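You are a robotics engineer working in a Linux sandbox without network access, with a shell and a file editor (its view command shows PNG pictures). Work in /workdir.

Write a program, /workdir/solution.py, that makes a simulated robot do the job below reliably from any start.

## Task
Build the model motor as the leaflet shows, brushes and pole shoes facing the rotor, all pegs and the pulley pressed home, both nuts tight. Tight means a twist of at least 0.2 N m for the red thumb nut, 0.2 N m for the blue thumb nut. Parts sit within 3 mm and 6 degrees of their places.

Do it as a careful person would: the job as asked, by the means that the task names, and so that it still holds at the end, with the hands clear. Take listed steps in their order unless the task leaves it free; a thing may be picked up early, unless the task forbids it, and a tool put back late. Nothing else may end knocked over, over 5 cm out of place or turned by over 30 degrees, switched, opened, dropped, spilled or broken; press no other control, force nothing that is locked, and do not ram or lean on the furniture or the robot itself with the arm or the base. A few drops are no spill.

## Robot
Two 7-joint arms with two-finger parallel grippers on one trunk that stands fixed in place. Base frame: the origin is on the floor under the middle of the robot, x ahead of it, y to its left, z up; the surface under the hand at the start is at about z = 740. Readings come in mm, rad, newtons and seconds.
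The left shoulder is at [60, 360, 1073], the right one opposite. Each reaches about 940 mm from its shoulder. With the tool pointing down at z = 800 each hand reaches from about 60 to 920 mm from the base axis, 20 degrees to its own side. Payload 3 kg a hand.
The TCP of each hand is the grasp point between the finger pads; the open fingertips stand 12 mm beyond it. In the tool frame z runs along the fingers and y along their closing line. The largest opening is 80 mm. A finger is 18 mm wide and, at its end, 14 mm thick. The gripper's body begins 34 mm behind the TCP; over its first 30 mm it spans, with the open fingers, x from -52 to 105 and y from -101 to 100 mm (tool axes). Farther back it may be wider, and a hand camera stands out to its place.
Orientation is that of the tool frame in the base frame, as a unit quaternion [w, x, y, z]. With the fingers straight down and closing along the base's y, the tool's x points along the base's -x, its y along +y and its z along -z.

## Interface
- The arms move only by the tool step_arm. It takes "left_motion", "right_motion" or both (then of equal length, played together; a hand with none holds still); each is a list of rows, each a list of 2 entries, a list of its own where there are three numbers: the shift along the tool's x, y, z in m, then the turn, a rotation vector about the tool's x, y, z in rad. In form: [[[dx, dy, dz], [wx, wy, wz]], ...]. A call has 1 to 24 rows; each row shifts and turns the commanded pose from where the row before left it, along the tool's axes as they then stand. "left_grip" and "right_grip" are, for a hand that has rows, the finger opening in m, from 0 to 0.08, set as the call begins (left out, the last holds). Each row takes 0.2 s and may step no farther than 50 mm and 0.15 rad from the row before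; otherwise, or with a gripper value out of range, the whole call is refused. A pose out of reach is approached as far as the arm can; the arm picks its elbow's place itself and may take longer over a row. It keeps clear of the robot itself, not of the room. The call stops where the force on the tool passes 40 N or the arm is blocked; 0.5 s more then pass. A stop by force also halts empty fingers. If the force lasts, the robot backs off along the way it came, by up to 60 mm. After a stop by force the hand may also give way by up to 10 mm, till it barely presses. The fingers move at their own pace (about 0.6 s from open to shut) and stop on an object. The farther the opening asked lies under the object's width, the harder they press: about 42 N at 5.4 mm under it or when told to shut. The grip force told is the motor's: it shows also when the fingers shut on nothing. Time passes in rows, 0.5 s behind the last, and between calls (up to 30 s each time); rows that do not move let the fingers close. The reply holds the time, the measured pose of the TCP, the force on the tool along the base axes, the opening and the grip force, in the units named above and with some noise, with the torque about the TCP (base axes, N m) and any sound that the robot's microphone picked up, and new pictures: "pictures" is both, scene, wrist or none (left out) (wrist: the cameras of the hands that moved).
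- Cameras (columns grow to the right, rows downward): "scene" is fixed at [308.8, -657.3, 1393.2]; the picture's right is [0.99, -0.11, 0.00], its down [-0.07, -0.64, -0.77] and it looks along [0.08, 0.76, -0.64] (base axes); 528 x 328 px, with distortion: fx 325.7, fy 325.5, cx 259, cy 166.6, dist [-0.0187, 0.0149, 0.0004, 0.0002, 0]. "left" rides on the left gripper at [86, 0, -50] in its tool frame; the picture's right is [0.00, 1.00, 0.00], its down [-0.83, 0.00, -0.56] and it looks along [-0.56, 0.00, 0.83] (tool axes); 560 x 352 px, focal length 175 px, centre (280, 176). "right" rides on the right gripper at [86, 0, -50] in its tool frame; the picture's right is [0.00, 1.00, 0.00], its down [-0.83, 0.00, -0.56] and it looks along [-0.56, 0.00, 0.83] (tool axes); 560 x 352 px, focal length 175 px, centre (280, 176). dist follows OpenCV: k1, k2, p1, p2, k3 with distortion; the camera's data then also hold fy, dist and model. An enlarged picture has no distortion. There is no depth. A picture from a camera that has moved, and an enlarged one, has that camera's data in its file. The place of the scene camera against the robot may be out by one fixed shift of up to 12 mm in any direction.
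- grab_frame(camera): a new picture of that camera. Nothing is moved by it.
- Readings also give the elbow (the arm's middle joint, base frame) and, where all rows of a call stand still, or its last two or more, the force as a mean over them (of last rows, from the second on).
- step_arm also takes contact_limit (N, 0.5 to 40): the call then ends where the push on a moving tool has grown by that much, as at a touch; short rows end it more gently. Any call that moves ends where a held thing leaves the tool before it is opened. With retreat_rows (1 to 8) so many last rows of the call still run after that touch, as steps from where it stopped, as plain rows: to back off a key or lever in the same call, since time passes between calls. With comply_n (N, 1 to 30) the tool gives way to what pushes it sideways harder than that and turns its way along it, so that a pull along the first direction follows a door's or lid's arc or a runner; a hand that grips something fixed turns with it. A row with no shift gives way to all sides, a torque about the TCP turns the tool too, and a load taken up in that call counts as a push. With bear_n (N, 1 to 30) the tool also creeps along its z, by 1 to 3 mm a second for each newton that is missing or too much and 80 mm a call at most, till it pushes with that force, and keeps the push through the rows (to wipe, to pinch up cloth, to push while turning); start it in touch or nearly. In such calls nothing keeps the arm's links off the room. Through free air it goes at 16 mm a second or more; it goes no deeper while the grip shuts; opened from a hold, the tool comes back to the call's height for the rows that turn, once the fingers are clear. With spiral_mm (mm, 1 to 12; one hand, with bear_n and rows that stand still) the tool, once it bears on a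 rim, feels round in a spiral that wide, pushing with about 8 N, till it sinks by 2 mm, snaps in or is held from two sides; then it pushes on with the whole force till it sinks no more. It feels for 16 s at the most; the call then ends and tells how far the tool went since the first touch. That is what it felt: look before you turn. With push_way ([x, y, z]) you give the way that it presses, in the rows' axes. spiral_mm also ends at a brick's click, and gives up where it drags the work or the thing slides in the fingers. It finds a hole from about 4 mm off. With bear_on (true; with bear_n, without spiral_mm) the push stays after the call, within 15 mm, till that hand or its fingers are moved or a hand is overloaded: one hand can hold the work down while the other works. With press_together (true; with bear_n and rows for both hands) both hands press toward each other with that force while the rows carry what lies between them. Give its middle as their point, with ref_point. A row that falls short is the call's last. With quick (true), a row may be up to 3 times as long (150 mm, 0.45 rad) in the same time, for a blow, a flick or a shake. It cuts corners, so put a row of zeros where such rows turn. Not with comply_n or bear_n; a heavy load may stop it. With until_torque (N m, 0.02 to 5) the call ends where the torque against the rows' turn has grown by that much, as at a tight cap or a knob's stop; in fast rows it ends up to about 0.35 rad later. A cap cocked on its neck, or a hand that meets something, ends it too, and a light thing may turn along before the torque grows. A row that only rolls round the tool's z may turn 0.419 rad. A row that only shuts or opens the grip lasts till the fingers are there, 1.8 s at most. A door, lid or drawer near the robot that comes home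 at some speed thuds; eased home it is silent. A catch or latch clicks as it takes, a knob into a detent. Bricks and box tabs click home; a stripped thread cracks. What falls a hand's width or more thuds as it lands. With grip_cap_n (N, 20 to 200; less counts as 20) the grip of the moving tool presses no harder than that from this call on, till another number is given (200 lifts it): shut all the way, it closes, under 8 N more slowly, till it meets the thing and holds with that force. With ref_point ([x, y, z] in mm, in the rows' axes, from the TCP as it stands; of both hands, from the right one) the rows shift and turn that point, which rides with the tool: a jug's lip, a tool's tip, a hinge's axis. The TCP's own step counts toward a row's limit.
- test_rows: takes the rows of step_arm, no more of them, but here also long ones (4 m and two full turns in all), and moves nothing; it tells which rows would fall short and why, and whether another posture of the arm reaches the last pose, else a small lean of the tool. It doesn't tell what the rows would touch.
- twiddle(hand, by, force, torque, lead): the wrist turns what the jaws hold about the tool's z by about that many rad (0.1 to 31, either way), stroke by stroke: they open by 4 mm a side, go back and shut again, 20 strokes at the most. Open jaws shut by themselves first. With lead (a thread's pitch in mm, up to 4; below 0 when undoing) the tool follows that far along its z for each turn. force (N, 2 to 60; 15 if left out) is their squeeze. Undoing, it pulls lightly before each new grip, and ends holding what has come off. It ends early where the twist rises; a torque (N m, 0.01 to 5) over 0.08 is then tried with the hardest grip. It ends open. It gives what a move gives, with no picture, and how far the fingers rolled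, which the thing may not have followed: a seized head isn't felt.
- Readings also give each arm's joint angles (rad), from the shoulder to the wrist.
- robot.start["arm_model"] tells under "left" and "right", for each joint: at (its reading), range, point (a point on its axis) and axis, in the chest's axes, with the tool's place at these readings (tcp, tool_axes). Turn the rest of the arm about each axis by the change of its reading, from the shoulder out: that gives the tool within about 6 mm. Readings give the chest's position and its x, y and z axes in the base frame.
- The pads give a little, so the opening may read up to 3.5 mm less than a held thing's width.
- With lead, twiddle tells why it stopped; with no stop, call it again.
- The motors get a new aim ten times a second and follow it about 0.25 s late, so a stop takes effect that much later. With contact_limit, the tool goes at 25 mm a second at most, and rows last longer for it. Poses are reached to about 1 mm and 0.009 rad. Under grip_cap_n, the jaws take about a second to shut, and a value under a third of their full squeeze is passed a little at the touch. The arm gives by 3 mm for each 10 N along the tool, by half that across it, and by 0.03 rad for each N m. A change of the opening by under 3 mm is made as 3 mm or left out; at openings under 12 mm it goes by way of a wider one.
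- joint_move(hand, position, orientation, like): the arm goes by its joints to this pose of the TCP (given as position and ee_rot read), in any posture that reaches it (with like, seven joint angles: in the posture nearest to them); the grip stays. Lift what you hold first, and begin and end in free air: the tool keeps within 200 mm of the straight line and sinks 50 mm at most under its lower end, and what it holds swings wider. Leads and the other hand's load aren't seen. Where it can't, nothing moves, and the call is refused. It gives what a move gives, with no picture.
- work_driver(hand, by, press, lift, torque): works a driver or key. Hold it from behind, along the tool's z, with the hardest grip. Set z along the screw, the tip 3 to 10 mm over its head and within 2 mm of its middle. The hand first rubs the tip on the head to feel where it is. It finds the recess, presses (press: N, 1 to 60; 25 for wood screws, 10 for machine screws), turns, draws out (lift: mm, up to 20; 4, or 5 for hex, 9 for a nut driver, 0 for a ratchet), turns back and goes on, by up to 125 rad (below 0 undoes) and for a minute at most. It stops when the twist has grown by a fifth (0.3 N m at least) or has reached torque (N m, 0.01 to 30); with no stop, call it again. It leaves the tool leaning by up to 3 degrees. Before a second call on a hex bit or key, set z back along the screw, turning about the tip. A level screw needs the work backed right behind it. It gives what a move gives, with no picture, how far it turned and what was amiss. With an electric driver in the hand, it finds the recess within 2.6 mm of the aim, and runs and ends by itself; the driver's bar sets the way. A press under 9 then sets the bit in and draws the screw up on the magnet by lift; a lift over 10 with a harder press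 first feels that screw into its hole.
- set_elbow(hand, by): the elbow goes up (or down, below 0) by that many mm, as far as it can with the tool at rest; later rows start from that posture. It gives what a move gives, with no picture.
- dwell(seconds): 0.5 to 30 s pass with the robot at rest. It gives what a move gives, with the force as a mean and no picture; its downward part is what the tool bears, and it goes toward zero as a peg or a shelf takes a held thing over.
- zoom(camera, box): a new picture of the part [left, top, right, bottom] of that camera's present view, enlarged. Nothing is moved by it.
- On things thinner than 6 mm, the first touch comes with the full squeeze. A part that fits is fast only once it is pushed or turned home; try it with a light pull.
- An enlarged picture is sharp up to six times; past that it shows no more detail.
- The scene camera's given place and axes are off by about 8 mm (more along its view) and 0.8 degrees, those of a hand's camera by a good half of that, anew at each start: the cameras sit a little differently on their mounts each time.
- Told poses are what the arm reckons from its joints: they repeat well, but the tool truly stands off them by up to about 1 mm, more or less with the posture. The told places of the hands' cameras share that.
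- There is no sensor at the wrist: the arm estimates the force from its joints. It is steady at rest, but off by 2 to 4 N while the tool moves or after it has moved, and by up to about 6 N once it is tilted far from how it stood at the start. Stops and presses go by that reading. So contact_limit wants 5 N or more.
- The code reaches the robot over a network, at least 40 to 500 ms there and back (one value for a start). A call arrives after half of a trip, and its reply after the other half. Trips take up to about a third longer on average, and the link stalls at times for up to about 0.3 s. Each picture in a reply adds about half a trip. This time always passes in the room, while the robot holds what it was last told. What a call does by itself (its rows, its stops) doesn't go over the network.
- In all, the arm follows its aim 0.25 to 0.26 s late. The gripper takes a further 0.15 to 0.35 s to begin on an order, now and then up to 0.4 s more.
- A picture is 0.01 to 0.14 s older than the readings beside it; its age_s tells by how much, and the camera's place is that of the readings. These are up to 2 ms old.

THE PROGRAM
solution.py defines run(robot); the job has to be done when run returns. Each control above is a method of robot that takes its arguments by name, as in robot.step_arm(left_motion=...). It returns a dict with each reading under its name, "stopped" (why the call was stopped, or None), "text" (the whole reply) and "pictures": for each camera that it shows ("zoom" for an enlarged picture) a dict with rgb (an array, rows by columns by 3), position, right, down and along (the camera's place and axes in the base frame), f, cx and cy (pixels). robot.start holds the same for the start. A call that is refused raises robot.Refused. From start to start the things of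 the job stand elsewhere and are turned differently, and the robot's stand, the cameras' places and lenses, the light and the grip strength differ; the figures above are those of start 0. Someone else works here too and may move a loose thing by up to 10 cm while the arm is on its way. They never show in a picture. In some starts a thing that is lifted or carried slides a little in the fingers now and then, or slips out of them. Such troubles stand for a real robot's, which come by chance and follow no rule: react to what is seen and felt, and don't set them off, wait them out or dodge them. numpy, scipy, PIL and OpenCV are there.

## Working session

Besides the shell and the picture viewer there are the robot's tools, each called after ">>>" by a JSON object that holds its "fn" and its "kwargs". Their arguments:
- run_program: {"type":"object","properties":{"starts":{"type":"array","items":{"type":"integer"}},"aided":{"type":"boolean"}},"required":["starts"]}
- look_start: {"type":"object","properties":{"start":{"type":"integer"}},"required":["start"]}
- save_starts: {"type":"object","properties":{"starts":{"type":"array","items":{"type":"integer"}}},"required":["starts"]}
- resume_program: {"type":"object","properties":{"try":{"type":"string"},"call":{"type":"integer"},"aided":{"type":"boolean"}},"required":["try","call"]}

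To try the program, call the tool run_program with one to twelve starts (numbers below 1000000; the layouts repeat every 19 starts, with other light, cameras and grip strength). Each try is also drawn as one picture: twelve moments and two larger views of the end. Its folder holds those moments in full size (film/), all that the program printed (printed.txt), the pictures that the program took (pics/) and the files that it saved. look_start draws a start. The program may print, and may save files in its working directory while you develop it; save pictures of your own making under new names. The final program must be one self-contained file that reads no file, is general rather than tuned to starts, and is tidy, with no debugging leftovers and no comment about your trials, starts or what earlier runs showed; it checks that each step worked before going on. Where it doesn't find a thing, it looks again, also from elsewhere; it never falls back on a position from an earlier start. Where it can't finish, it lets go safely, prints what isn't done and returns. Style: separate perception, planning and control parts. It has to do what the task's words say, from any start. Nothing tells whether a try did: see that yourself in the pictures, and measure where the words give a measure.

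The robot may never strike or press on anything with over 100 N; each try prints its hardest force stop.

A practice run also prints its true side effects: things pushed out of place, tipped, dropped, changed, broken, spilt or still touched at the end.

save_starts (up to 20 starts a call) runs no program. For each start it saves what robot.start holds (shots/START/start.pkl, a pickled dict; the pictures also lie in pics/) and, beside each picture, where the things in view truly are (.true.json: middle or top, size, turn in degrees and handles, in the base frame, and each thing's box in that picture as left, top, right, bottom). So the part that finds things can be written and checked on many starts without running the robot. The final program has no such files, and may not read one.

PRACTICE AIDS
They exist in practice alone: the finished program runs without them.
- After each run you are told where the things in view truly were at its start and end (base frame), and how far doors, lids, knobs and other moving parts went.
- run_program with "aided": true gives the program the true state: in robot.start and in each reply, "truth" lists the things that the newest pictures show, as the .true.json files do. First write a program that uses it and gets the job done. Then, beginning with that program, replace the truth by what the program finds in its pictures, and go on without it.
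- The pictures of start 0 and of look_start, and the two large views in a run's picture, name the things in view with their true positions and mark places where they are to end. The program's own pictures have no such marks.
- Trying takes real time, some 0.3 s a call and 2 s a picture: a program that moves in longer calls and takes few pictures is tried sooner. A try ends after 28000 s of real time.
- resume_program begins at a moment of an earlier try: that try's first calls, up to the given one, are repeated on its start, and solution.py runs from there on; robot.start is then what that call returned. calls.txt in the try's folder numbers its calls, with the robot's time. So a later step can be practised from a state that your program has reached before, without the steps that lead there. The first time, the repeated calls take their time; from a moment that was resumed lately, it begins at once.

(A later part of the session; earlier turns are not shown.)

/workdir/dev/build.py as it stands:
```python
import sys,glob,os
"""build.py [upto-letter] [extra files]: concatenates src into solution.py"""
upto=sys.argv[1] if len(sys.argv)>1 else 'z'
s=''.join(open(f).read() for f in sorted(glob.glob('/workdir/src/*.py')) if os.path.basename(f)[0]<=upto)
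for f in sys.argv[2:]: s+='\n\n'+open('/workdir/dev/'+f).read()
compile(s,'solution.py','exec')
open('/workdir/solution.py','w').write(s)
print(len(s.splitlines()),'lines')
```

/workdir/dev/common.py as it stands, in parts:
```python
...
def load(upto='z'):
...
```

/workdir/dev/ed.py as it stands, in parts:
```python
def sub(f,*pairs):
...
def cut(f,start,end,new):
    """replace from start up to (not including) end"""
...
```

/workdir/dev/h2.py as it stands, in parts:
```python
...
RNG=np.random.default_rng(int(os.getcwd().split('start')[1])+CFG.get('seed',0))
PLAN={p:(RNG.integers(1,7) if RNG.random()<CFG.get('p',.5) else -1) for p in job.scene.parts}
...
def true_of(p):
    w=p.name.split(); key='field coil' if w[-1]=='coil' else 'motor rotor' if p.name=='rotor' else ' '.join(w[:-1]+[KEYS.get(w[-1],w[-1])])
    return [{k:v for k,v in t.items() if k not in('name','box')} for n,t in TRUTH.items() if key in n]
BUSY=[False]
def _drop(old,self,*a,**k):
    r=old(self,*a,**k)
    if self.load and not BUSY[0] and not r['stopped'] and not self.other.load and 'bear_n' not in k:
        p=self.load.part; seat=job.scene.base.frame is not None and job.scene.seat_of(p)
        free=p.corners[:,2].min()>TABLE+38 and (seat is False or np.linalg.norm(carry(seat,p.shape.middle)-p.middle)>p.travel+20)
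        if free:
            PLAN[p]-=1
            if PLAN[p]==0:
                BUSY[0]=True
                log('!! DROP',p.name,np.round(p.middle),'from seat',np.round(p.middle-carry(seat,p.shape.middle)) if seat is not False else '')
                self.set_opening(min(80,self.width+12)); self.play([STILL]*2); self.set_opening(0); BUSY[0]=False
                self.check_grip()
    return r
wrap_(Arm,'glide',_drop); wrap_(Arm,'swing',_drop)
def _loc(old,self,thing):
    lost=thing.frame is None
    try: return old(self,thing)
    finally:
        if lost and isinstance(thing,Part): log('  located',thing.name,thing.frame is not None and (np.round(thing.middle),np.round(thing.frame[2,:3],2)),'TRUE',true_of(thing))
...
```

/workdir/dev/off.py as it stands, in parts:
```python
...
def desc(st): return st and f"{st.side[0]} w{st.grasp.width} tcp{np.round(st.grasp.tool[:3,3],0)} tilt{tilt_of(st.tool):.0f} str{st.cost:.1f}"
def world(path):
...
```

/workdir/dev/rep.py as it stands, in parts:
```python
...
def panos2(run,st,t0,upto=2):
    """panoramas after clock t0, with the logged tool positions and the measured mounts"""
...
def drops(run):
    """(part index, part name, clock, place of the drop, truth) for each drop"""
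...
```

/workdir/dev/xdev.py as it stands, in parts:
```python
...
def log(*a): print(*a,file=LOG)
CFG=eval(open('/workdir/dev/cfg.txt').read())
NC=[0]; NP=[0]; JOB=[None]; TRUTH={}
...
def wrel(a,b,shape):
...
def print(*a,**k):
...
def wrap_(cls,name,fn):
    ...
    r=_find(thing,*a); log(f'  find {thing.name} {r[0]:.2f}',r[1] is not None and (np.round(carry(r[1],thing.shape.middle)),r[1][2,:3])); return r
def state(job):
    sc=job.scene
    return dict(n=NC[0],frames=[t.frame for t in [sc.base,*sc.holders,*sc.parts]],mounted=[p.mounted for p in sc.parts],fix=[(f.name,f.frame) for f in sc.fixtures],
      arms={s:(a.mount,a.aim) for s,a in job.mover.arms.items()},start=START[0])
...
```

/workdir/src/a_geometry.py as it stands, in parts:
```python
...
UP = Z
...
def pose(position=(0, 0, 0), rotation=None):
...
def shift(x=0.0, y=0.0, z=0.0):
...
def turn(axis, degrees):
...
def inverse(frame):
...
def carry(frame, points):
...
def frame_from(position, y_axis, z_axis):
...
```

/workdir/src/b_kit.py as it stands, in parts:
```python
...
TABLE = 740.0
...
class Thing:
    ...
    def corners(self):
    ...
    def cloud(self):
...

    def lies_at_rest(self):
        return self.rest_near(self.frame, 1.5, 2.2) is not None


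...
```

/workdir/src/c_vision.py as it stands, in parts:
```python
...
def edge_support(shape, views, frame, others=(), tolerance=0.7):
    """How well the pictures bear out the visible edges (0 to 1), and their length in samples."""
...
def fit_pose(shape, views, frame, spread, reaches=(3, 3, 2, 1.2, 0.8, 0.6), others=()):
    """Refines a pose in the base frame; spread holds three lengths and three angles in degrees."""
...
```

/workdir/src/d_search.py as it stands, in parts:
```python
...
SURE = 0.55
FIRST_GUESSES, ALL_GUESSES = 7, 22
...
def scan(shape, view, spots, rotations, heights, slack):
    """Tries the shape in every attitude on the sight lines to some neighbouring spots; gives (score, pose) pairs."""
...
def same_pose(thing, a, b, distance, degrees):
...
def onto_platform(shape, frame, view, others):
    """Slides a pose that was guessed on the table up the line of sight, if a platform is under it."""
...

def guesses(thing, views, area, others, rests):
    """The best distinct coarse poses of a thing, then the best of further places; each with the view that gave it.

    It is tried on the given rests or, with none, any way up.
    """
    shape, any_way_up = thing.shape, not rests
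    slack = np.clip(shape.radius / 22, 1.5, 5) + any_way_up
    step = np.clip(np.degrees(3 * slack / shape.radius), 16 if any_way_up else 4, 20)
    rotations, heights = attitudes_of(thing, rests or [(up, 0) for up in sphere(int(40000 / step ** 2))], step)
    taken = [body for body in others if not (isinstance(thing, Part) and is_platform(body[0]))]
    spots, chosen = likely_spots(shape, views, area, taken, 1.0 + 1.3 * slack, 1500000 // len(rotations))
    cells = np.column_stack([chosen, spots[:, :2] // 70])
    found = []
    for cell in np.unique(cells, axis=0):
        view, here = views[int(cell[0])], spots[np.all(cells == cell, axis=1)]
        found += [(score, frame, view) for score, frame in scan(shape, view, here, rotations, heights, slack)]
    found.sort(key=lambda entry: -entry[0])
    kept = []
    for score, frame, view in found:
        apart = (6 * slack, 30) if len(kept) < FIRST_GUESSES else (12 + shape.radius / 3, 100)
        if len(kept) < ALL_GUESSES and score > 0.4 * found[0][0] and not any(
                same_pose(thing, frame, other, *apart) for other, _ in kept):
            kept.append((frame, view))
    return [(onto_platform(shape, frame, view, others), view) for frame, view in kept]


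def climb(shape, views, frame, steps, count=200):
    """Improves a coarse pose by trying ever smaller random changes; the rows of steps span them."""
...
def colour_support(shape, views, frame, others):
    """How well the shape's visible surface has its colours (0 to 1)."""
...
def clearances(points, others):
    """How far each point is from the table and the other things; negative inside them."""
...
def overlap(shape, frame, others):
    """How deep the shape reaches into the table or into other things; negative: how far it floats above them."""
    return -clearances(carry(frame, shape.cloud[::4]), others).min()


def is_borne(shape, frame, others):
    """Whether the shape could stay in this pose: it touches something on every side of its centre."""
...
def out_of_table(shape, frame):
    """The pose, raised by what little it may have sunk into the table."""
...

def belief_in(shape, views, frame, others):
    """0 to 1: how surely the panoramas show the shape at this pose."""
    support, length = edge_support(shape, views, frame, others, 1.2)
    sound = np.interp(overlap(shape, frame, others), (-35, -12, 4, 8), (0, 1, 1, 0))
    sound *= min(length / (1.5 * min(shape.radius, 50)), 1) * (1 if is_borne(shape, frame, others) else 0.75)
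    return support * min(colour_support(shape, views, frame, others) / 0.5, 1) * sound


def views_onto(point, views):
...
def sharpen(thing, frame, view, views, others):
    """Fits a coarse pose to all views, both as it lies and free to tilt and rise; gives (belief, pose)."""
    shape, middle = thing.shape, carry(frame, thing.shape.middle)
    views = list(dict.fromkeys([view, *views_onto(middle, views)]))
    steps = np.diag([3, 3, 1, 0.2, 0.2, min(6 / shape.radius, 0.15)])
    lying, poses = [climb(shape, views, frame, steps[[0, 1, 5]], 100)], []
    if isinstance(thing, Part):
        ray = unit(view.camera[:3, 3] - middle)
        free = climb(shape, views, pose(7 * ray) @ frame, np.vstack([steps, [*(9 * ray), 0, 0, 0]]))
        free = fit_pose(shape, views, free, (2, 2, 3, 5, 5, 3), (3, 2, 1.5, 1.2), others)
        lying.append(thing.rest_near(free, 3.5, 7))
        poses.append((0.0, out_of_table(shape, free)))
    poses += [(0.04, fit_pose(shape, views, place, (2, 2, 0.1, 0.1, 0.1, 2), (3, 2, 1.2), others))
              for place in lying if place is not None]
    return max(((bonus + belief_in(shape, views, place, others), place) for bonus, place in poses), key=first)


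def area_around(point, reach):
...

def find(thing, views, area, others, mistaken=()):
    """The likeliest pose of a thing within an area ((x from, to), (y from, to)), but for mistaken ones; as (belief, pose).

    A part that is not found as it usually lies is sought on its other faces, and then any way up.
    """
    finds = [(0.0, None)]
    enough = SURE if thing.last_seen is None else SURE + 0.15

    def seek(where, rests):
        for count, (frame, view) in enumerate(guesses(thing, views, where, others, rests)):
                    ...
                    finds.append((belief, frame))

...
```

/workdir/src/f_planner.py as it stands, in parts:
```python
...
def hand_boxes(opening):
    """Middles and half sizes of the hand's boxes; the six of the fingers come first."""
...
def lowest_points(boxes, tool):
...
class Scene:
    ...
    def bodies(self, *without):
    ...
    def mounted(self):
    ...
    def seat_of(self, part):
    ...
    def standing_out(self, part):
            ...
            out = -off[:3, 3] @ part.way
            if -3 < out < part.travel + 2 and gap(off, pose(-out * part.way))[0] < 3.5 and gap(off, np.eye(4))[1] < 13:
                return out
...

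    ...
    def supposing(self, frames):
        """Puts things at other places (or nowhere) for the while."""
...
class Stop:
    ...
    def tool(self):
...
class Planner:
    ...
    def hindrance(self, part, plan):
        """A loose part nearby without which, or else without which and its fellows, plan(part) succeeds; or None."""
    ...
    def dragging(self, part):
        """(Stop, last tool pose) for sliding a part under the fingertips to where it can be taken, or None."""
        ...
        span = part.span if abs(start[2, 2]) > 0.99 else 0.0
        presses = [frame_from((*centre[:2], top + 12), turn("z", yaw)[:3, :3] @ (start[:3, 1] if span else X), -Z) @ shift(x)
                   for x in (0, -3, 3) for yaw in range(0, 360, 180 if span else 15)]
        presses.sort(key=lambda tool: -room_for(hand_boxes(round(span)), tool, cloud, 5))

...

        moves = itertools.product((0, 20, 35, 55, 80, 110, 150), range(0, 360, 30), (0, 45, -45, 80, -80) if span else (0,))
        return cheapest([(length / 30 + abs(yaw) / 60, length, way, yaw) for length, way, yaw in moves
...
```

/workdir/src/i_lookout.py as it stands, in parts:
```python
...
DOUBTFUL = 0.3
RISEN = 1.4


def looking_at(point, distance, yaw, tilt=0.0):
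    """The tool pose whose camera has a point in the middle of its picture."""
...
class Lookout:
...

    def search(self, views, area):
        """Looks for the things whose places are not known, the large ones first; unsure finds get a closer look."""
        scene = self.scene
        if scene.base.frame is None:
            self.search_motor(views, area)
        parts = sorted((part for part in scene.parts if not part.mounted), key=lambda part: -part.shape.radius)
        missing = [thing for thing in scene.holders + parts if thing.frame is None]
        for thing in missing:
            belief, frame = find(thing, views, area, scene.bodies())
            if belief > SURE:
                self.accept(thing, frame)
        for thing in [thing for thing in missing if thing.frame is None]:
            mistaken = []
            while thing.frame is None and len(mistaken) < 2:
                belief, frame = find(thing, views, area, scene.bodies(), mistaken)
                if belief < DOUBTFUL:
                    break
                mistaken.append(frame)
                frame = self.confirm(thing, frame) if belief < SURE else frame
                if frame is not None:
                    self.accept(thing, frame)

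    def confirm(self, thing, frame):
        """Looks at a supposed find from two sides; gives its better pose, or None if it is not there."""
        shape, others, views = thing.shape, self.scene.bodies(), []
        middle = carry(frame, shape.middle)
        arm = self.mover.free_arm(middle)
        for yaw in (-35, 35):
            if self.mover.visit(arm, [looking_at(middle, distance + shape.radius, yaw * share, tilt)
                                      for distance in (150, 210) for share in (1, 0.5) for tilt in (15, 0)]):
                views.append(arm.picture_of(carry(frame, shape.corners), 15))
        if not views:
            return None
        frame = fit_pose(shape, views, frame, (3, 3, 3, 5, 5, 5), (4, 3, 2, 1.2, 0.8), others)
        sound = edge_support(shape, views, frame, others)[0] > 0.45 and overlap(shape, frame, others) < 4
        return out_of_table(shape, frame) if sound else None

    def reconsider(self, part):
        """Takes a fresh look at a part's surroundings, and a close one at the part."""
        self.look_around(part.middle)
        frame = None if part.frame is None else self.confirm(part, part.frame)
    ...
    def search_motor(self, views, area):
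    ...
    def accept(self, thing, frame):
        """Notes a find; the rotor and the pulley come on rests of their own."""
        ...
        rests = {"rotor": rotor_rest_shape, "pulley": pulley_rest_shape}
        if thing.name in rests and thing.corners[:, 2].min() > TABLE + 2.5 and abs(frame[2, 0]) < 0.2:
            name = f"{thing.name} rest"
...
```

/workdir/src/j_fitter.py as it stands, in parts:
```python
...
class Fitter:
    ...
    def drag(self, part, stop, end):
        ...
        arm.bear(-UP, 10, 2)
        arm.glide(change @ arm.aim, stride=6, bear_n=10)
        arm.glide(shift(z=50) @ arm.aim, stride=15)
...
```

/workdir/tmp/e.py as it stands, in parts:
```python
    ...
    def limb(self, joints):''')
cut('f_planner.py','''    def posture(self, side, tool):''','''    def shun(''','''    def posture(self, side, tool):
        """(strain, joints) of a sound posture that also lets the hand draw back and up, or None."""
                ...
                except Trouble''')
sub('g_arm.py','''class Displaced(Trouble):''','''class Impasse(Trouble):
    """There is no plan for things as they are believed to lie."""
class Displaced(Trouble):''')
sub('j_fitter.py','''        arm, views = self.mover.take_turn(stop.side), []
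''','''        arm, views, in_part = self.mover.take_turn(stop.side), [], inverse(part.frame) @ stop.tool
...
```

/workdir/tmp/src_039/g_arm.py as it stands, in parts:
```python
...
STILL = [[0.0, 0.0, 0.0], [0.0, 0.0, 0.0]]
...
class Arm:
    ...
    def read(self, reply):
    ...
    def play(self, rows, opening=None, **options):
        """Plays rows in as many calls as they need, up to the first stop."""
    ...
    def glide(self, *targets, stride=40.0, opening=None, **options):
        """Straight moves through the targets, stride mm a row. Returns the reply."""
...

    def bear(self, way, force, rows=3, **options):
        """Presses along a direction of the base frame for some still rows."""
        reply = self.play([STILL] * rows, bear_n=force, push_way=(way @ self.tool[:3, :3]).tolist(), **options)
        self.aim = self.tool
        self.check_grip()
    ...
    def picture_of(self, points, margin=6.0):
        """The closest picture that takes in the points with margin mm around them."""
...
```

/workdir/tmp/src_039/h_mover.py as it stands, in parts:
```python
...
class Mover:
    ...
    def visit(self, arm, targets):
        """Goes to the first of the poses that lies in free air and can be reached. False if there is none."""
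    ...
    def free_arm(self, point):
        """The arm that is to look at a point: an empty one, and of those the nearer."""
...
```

```bash
cd /workdir && cat > tmp/e1.py <<'E'
import sys; sys.path.insert(0,'/workdir/dev')
from ed import *
sub('d_search.py','''    return -clearances(carry(frame, shape.cloud[::4]), others).min()''','''    return -clearances(carry(frame, np.vstack([shape.cloud[::4], shape.centre])), others).min()''',
'''def belief_in(shape, views, frame, others):
    """0 to 1: how surely the panoramas show the shape at this pose."""
    support, length = edge_support(shape, views, frame, others, 1.2)
    sound = np.interp(overlap(shape, frame, others), (-35, -12, 4, 8), (0, 1, 1, 0))
    sound *= min(length / (1.5 * min(shape.radius, 50)), 1) * (1 if is_borne(shape, frame, others) else 0.75)
    return support * min(colour_support(shape, views, frame, others) / 0.5, 1) * sound
''','''def evidence_for(shape, views, frame, others):
    """0 to 1: how surely the panoramas show the shape at this pose."""
    support, length = edge_support(shape, views, frame, others, 1.2)
    shown = min(length / (1.5 * min(shape.radius, 50)), 1)
    return support * shown * min(colour_support(shape, views, frame, others) / 0.5, 1)


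def belief_in(shape, views, frame, others):
    """The evidence for a pose, weakened if the shape could not lie like that."""
    sound = np.interp(overlap(shape, frame, others), (-35, -12, 4, 8), (0, 1, 1, 0))
    return evidence_for(shape, views, frame, others) * sound * (1 if is_borne(shape, frame, others) else 0.75)
''','''    poses += [(0.04, fit_pose(shape, views, place, (2, 2, 0.1, 0.1, 0.1, 2), (3, 2, 1.2), others))
              for place in lying if place is not None]
''','''    poses += [(0.05 * thing.stands_still(place), fit_pose(shape, views, place, (2, 2, 0.1, 0.1, 0.1, 2), (3, 2, 1.2), others))
              for place in lying if place is not None]
''')
cut('d_search.py','def find(thing','XXXX','') if 0 else None
s=open('/workdir/src/d_search.py').read()
s=s[:s.index('def find(thing')]+'''def find(thing, views, area, others, mistaken=(), lift=0):
    """The likeliest pose of a thing within an area ((x from, to), (y from, to)), but for mistaken ones; as (belief, pose).

    A part that may have fallen is also sought on its other faces, and then any way up; with a lift, so high over the table.
    """
    finds = [(0.0, None)]

    def best():
        return max(map(first, finds))

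    def seek(where, rests):
        for count, (frame, view) in enumerate(guesses(thing, views, where, others, rests, lift)):
            if count < FIRST_GUESSES or best() < SURE + 0.1:
                belief, frame = sharpen(thing, frame, view, views, others)
                if not any(same_pose(thing, frame, wrong, 5, 20) for wrong in mistaken):
                    finds.append((belief, frame))

    seek(area, thing.rests)
    if isinstance(thing, Part) and (best() < SURE or thing.last_seen is not None):
        for up in thing.odd_ups:
            seek(area, [(up, 0)])
        if best() < SURE + 0.15:
            seek(area, [])
        if 0.1 < best() < SURE + 0.15:
            seek(area_around(carry(max(finds, key=first)[1], thing.shape.middle), 30), [])
    return max(finds, key=first)


def find_on_seat(part, seat, views, others):
    """The likeliest pose of a part that has come down on its own seat, home or not; as (belief, pose)."""
    shape, finds = part.shape, [(0.0, None)]
    views = views_onto(seat[:3, 3], views)
    for out in np.arange(0, part.travel + 6, 4) if views else ():
        start = seat @ pose(-out * part.way)
        for frame in (start, climb(shape, views, start, np.diag([1.5, 1.5, 2, 0.12, 0.12, 0.06]))):
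            frame = fit_pose(shape, views, frame, (1.5, 1.5, 2, 4, 4, 3), (3, 2, 1.5, 1.2), others)
            if (carry(inverse(seat) @ frame, shape.middle) - shape.middle) @ part.way < 2.5:
                finds.append((evidence_for(shape, views, frame, others), frame))
    return max(finds, key=first)
'''
open('/workdir/src/d_search.py','w').write(s)
sub('d_search.py','def guesses(thing, views, area, others, rests):','def guesses(thing, views, area, others, rests, lift):',
'''    It is tried on the given rests or, with none, any way up.''','''    It is tried on the given rests or, with none, any way up; lift mm over the table.''',
'''scan(shape, view, here, rotations, heights, slack)]''','''scan(shape, view, here, rotations, heights + lift, slack)]''',
'''    return [(onto_platform(shape, frame, view, others), view) for frame, view in kept]''','''    return [(frame if lift else onto_platform(shape, frame, view, others), view) for frame, view in kept]''')
sub('b_kit.py','''    def lies_at_rest(self):''','''    def stands_still(self, frame):
        """Whether it is turned so that it would stay on a level top."""
        ups = [up for up, _ in self.rests] + self.shape.stable_ups
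        return any((frame @ twin)[2, :3] @ up > 0.999 for up in ups for twin in self.twins)

    def lies_at_rest(self):''')
E
python3 tmp/e1.py; cd dev; cat > lost2.py <<'E'
from rep import *
for run in sys.argv[1:]:
    for k,name,t,at,truth in drops(run):
        ck=f'{run}/ck{k}' if k is not None else f'{run}/ck_s'
        st=pickle.load(open(f'/workdir/runs/{ck}.pkl','rb')); sc,pl=world(ck); p=[q for q in sc.parts if q.name==name][0]
        p.frame=None; p.last_seen=at; V=panos2(run,st,t); t0=time.process_time()
        b,F=find_on_seat(p,sc.seat_of(p),V,sc.bodies())
        T=min(truth,key=lambda e:np.linalg.norm(e['centre']-at))
        if F is not None: print(run,name,f'{b:.2f}',len(views_onto(sc.seat_of(p)[:3,3],V)),(np.round(carry(F,p.shape.middle)-T['centre']).tolist(),round(np.degrees(np.arccos(np.clip(F[2,2],-1,1))))),T['tilt'],f'{time.process_time()-t0:.0f}s',flush=True)
E
(timeout 560 python3 lost2.py 041_start0 041_start1 041_start2 041_start3 041_start4 > ../tmp/s1.txt 2>&1 & timeout 560 python3 lost2.py 041_start5 041_start6 041_start7 041_start9 041_start13 > ../tmp/s2.txt 2>&1; wait); cat ../tmp/s1.txt ../tmp/s2.txt | cut -c10-
```

```text
0 white post 0.18 2 ([153.0, 214.0, 31.0], 7) 90 1s
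0 rotor 0.09 2 ([118.0, 26.0, 37.0], 18) 90 1s
0 first coil 0.76 2 ([-1.0, 0.0, 0.0], 16) 15 1s
1 black cap 0.80 2 ([-1.0, 0.0, -1.0], 1) 2 0s
2 black post 0.05 2 ([-131.0, -34.0, 33.0], 11) 90 1s
2 rotor 0.08 2 ([162.0, -21.0, 35.0], 1) 90 1s
2 yellow brush holder 0.06 2 ([44.0, -93.0, 42.0], 10) 90 0s
2 blue pole shoe 0.12 2 ([-27.0, 210.0, 33.0], 7) 77 1s
2 second coil 0.84 2 ([1.0, -0.0, 0.0], 0) 0 1s
3 blue pole shoe 0.08 2 ([44.0, 155.0, 39.0], 15) 82 0s
3 black post 0.06 1 ([-164.0, -226.0, 28.0], 4) 90 0s
3 black cap 0.24 1 ([68.0, -241.0, 59.0], 13) 90 0s
3 white cap 0.86 2 ([-0.0, 0.0, -2.0], 0) 0 0s
4 black cap 0.21 2 ([-48.0, -142.0, 40.0], 7) 90 0s
4 white cap 0.62 2 ([-23.0, 132.0, 42.0], 9) 90 0s
4 yellow brush holder 0.06 1 ([-34.0, -286.0, 41.0], 14) 90 0s
4 blue pole shoe 0.10 2 ([-3.0, -123.0, 40.0], 4) 90 1s
4 first coil 0.03 2 ([119.0, 154.0, 88.0], 9) 0 1s
5 black cap 0.18 1 ([170.0, 256.0, 60.0], 11) 90 0s
5 white cap 0.33 1 ([-199.0, 221.0, 58.0], 2) 90 0s
5 pulley 0.00 2 ([98.0, 138.0, 36.0], 1) 90 0s
5 yellow brush holder 0.03 1 ([-127.0, -284.0, 47.0], 8) 90 0s
5 blue pole shoe 0.02 1 ([16.0, 383.0, 69.0], 1) 82 0s
5 red nut 0.00 2 ([0.0, -133.0, 122.0], 9) 180 0s
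6 white post 0.55 2 ([1.0, -1.0, -2.0], 4) 3 1s
6 rotor 0.63 2 ([-0.0, -0.0, -1.0], 4) 90 1s
6 yellow brush holder 0.06 2 ([14.0, -85.0, 40.0], 10) 90 0s
7 black cap 0.37 1 ([-132.0, 33.0, 64.0], 14) 90 0s
7 pulley 0.00 2 ([142.0, 130.0, 54.0], 0) 0 0s
7 red pole shoe 0.73 2 ([-0.0, 0.0, -0.0], 1) 1 1s
9 white post 0.20 2 ([189.0, 209.0, 37.0], 3) 90 0s
9 green brush holder 0.05 2 ([152.0, -164.0, 48.0], 14) 90 0s
9 red pole shoe 0.12 2 ([-27.0, -177.0, 37.0], 1) 90 1s
9 blue pole shoe 0.13 2 ([-55.0, -218.0, 48.0], 5) 73 1s
9 first coil 0.04 2 ([192.0, 168.0, 88.0], 6) 0 1s
13 black cap 0.19 1 ([120.0, -277.0, 58.0], 1) 90 0s
13 yellow brush holder 0.06 2 ([125.0, -167.0, 43.0], 7) 90 0s
13 blue pole shoe 0.11 2 ([25.0, -185.0, 37.0], 2) 58 1s
13 first coil 0.78 2 ([-71.0, -59.0, 78.0], 0) 0 1s
```

```bash
cd /workdir && cat > tmp/e1.py <<'E'
import sys; sys.path.insert(0,'/workdir/dev')
from ed import *
cut('i_lookout.py','    def search(self, views, area):','    def reconsider(self, part):','''    def search(self, views, area):
        """Looks for the things whose places are not known, the large ones first; unsure finds get a closer look."""
        scene = self.scene
        if scene.base.frame is None:
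            self.search_motor(views, area)
        parts = sorted((part for part in scene.parts if not part.mounted), key=lambda part: -part.shape.radius)

        def missing(things):
            return [thing for thing in things if thing.frame is None]

        def over_motor():
            return [part for part in missing(parts) if part.last_seen is not None and scene.base.frame is not None
                    and np.linalg.norm((part.last_seen - scene.base.middle)[:2]) < OVER_MOTOR]

        for part in over_motor():
            belief, frame = find_on_seat(part, scene.seat_of(part), views, scene.bodies())
            if belief > DOUBTFUL + 0.1:
                part.frame = self.confirm(part, frame, on_seat=True)
        for thing in missing(scene.holders + parts):
            belief, frame = find(thing, views, area, scene.bodies())
            if belief > SURE:
                self.accept(thing, frame)
        for thing in missing(scene.holders + parts):
            self.try_out(thing, functools.partial(find, thing, views, area, scene.bodies()))
        for part in over_motor():
            self.try_out(part, functools.partial(find_aloft, part, views, scene.base.middle, scene.bodies()))

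    def try_out(self, thing, finder):
        """Takes closer looks at the two likeliest poses that a finder gives."""
        mistaken = []
        while thing.frame is None and len(mistaken) < 2:
            belief, frame = finder(mistaken)
            if belief < DOUBTFUL:
                return
            mistaken.append(frame)
            frame = self.confirm(thing, frame)
            if frame is not None:
                self.accept(thing, frame)

    def confirm(self, thing, frame, on_seat=False):
        """Looks at a supposed find from two sides; gives its better pose, or None if it is not there."""
        shape, others, views = thing.shape, self.scene.bodies(thing), []
        middle = carry(frame, shape.middle)
        arm = self.mover.free_arm(middle)
        for yaw in (-35, 35):
            if self.mover.visit(arm, [looking_at(middle, distance + shape.radius, yaw * share, tilt)
                                      for distance in (150, 210) for share in (1, 0.5) for tilt in (15, 0)]):
                views.append(arm.picture_of(carry(frame, shape.corners), 15))
        if not views:
            return None
        frame = fit_pose(shape, views, frame, (3, 3, 3, 5, 5, 5), (4, 3, 2, 1.2, 0.8), others)
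        sound = edge_support(shape, views, frame, others)[0] > 0.45 and (on_seat or overlap(shape, frame, others) < 4)
        return out_of_table(shape, frame) if sound else None

''')
sub('i_lookout.py','RISEN = 1.4\n','RISEN = 1.4\nOVER_MOTOR = 260.0\n',
'''        if thing.name in rests and thing.corners[:, 2].min() > TABLE + 2.5 and abs(frame[2, 0]) < 0.2:''',
'''        if thing.name in rests and abs(thing.corners[:, 2].min() - TABLE - thing.rests[0][1]) < 2.5 and abs(frame[2, 0]) < 0.2:''')
s=open('/workdir/src/d_search.py').read()
s+='''

def find_aloft(part, views, point, others, mistaken=()):
    """As find, for a part that lies on top of something tall near a point."""
    if not views_onto(point, views):
        return 0.0, None
    return max((find(part, views, area_around(point, 160), others, mistaken, lift) for lift in (30, 60, 90)), key=first)
'''
open('/workdir/src/d_search.py','w').write(s)
sub('f_planner.py','''            if -3 < out < part.travel + 2 and''','''            if -3 < out < part.travel - part.bite + 1 and''',
'''        presses = [frame_from((*centre[:2], top + 12), turn("z", yaw)[:3, :3] @ (start[:3, 1] if span else X), -Z) @ shift(x)
                   for x in (0, -3, 3) for yaw in range(0, 360, 180 if span else 15)]
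''','''        presses = [frame_from((*centre[:2], top), turn("z", yaw)[:3, :3] @ (start[:3, 1] if span else X), -Z)
                   @ turn("y", lean) @ shift(x, 0, -12)
                   for x, lean in ((0, 0), (-3, 0), (3, 0), (9, 20), (-9, -20)) for yaw in range(0, 360, 180 if span else 15)]
''','(0, 20, 35, 55, 80, 110, 150), range(0, 360, 30)','(0, 20, 35, 55, 80, 110, 150, 200), range(0, 360, 30)')
sub('j_fitter.py','''        arm.glide(change @ arm.aim, stride=6, bear_n=10)''','''        arm.glide(change @ arm.aim, stride=6, bear_n=10, push_way=arm.own_way(-UP))''')
sub('g_arm.py','''    def bear(self, way, force, rows=3, **options):
        """Presses along a direction of the base frame for some still rows."""
        reply = self.play([STILL] * rows, bear_n=force, push_way=(way @ self.tool[:3, :3]).tolist(), **options)
''','''    def own_way(self, way):
        """A direction of the base frame in the tool's axes."""
        return (way @ self.tool[:3, :3]).tolist()

    def bear(self, way, force, rows=3, **options):
        """Presses along a direction of the base frame for some still rows."""
        reply = self.play([STILL] * rows, bear_n=force, push_way=self.own_way(way), **options)
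''')
E
python3 tmp/e1.py; cd dev; cat > t2.py <<'E'
from off import *
sc,pl=world('041_start6/ck_end'); p=sc.parts[6]
def d(r): return r and (desc(r[0]),np.round(r[1][:3,3]-r[0].tool[:3,3]))
t=time.time(); print(d(pl.dragging(p)),time.time()-t)
with sc.supposing({sc.parts[13]:None}): print(d(pl.dragging(p)))
print(getattr(pl.hindrance(p,pl.dragging),'name',None))
E
python3 t2.py; grep -n "locate\|last_seen" ../src/*.py
```

```text
None 0.8221004009246826
('l w0.0 tcp[-21.  -3.  23.] tilt20 str0.0', array([-35.,   0.,   0.]))
red nut
../src/b_kit.py:144:    twins: the turns that leave it looking the same. last_seen: where it was before it went missing.
../src/b_kit.py:153:    last_seen = None
../src/b_kit.py:174:            self.last_seen, self.frame = self.middle, None
../src/d_search.py:339:    if isinstance(thing, Part) and (best() < SURE or thing.last_seen is not None):
../src/i_lookout.py:76:        x, y, _ = self.scene.base.middle if self.scene.base.frame is not None else self.scene.base.last_seen
../src/i_lookout.py:130:            return [part for part in missing(parts) if part.last_seen is not None and scene.base.frame is not None
../src/i_lookout.py:131:                    and np.linalg.norm((part.last_seen - scene.base.middle)[:2]) < OVER_MOTOR]
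../src/i_lookout.py:230:    def locate(self, thing):
../src/i_lookout.py:234:            if sought.frame is None and sought.last_seen is not None:
../src/i_lookout.py:235:                self.look_around(sought.last_seen)
../src/i_lookout.py:356:        self.locate(self.scene.base)
../src/k_job.py:42:        self.lookout.locate(self.scene.base)
../src/k_job.py:53:                    if part.last_seen is not None:
../src/k_job.py:54:                        self.lookout.locate(part)
../src/k_job.py:65:            self.lookout.locate(part)
../src/k_job.py:101:            self.lookout.locate(part)
```

```bash
cd /workdir && python3 - <<'E'
s=open('dev/h2.py').read()
s=s.replace("KEYS=","OVER={p:PLAN[p]<0 and RNG.random()<CFG.get('q',0) for p in job.scene.parts}\nKEYS=")
s=s.replace("""            PLAN[p]-=1
""","""            PLAN[p]-=1
            if OVER[p] and seat is not False and np.linalg.norm((carry(seat,p.shape.middle)-p.middle)[:2])<25:
                OVER[p]=False; PLAN[p]=0; BUSY[0]=True
                top=max(t.corners[:,2].max() for t in [job.scene.base,*job.scene.mounted()])
                up=shift(z=max(top+20-min(p.corners[:,2].min(),lowest_points(hand_boxes(round(self.width)),self.aim).min()),0))@self.aim
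                self.glide(up,pose(turn('z',RNG.uniform(0,360))[:3,0]*RNG.uniform(8,60))@up,stride=20)
""")
s=s.replace("""    lost=thing.frame is None
""","""    lost=thing.frame is None
""").replace("if k not in('name','box')}","if k in('centre','tilt')}")
open('dev/h2.py','w').write(s)
s=open('dev/xdev.py').read()
s=s.replace("def state(job):","""_fs=find_on_seat
def find_on_seat(part,*a):
    r=_fs(part,*a); log(f'  onseat {part.name} {r[0]:.2f}'); return r
def _cf(old,self,thing,frame,**k):
    r=old(self,thing,frame,**k); log('  confirm',thing.name,np.round(carry(frame,thing.shape.middle)),r is not None and wrel(frame,r,thing.shape)); return r
wrap_(Lookout,'confirm',_cf)
def state(job):""")
open('dev/xdev.py','w').write(s)
E
echo "dict(attempts=6,hook='h2.py',p=.25,q=.3)" > dev/cfg.txt && python3 dev/build.py z xdev.py
```

```text
3103 lines
```

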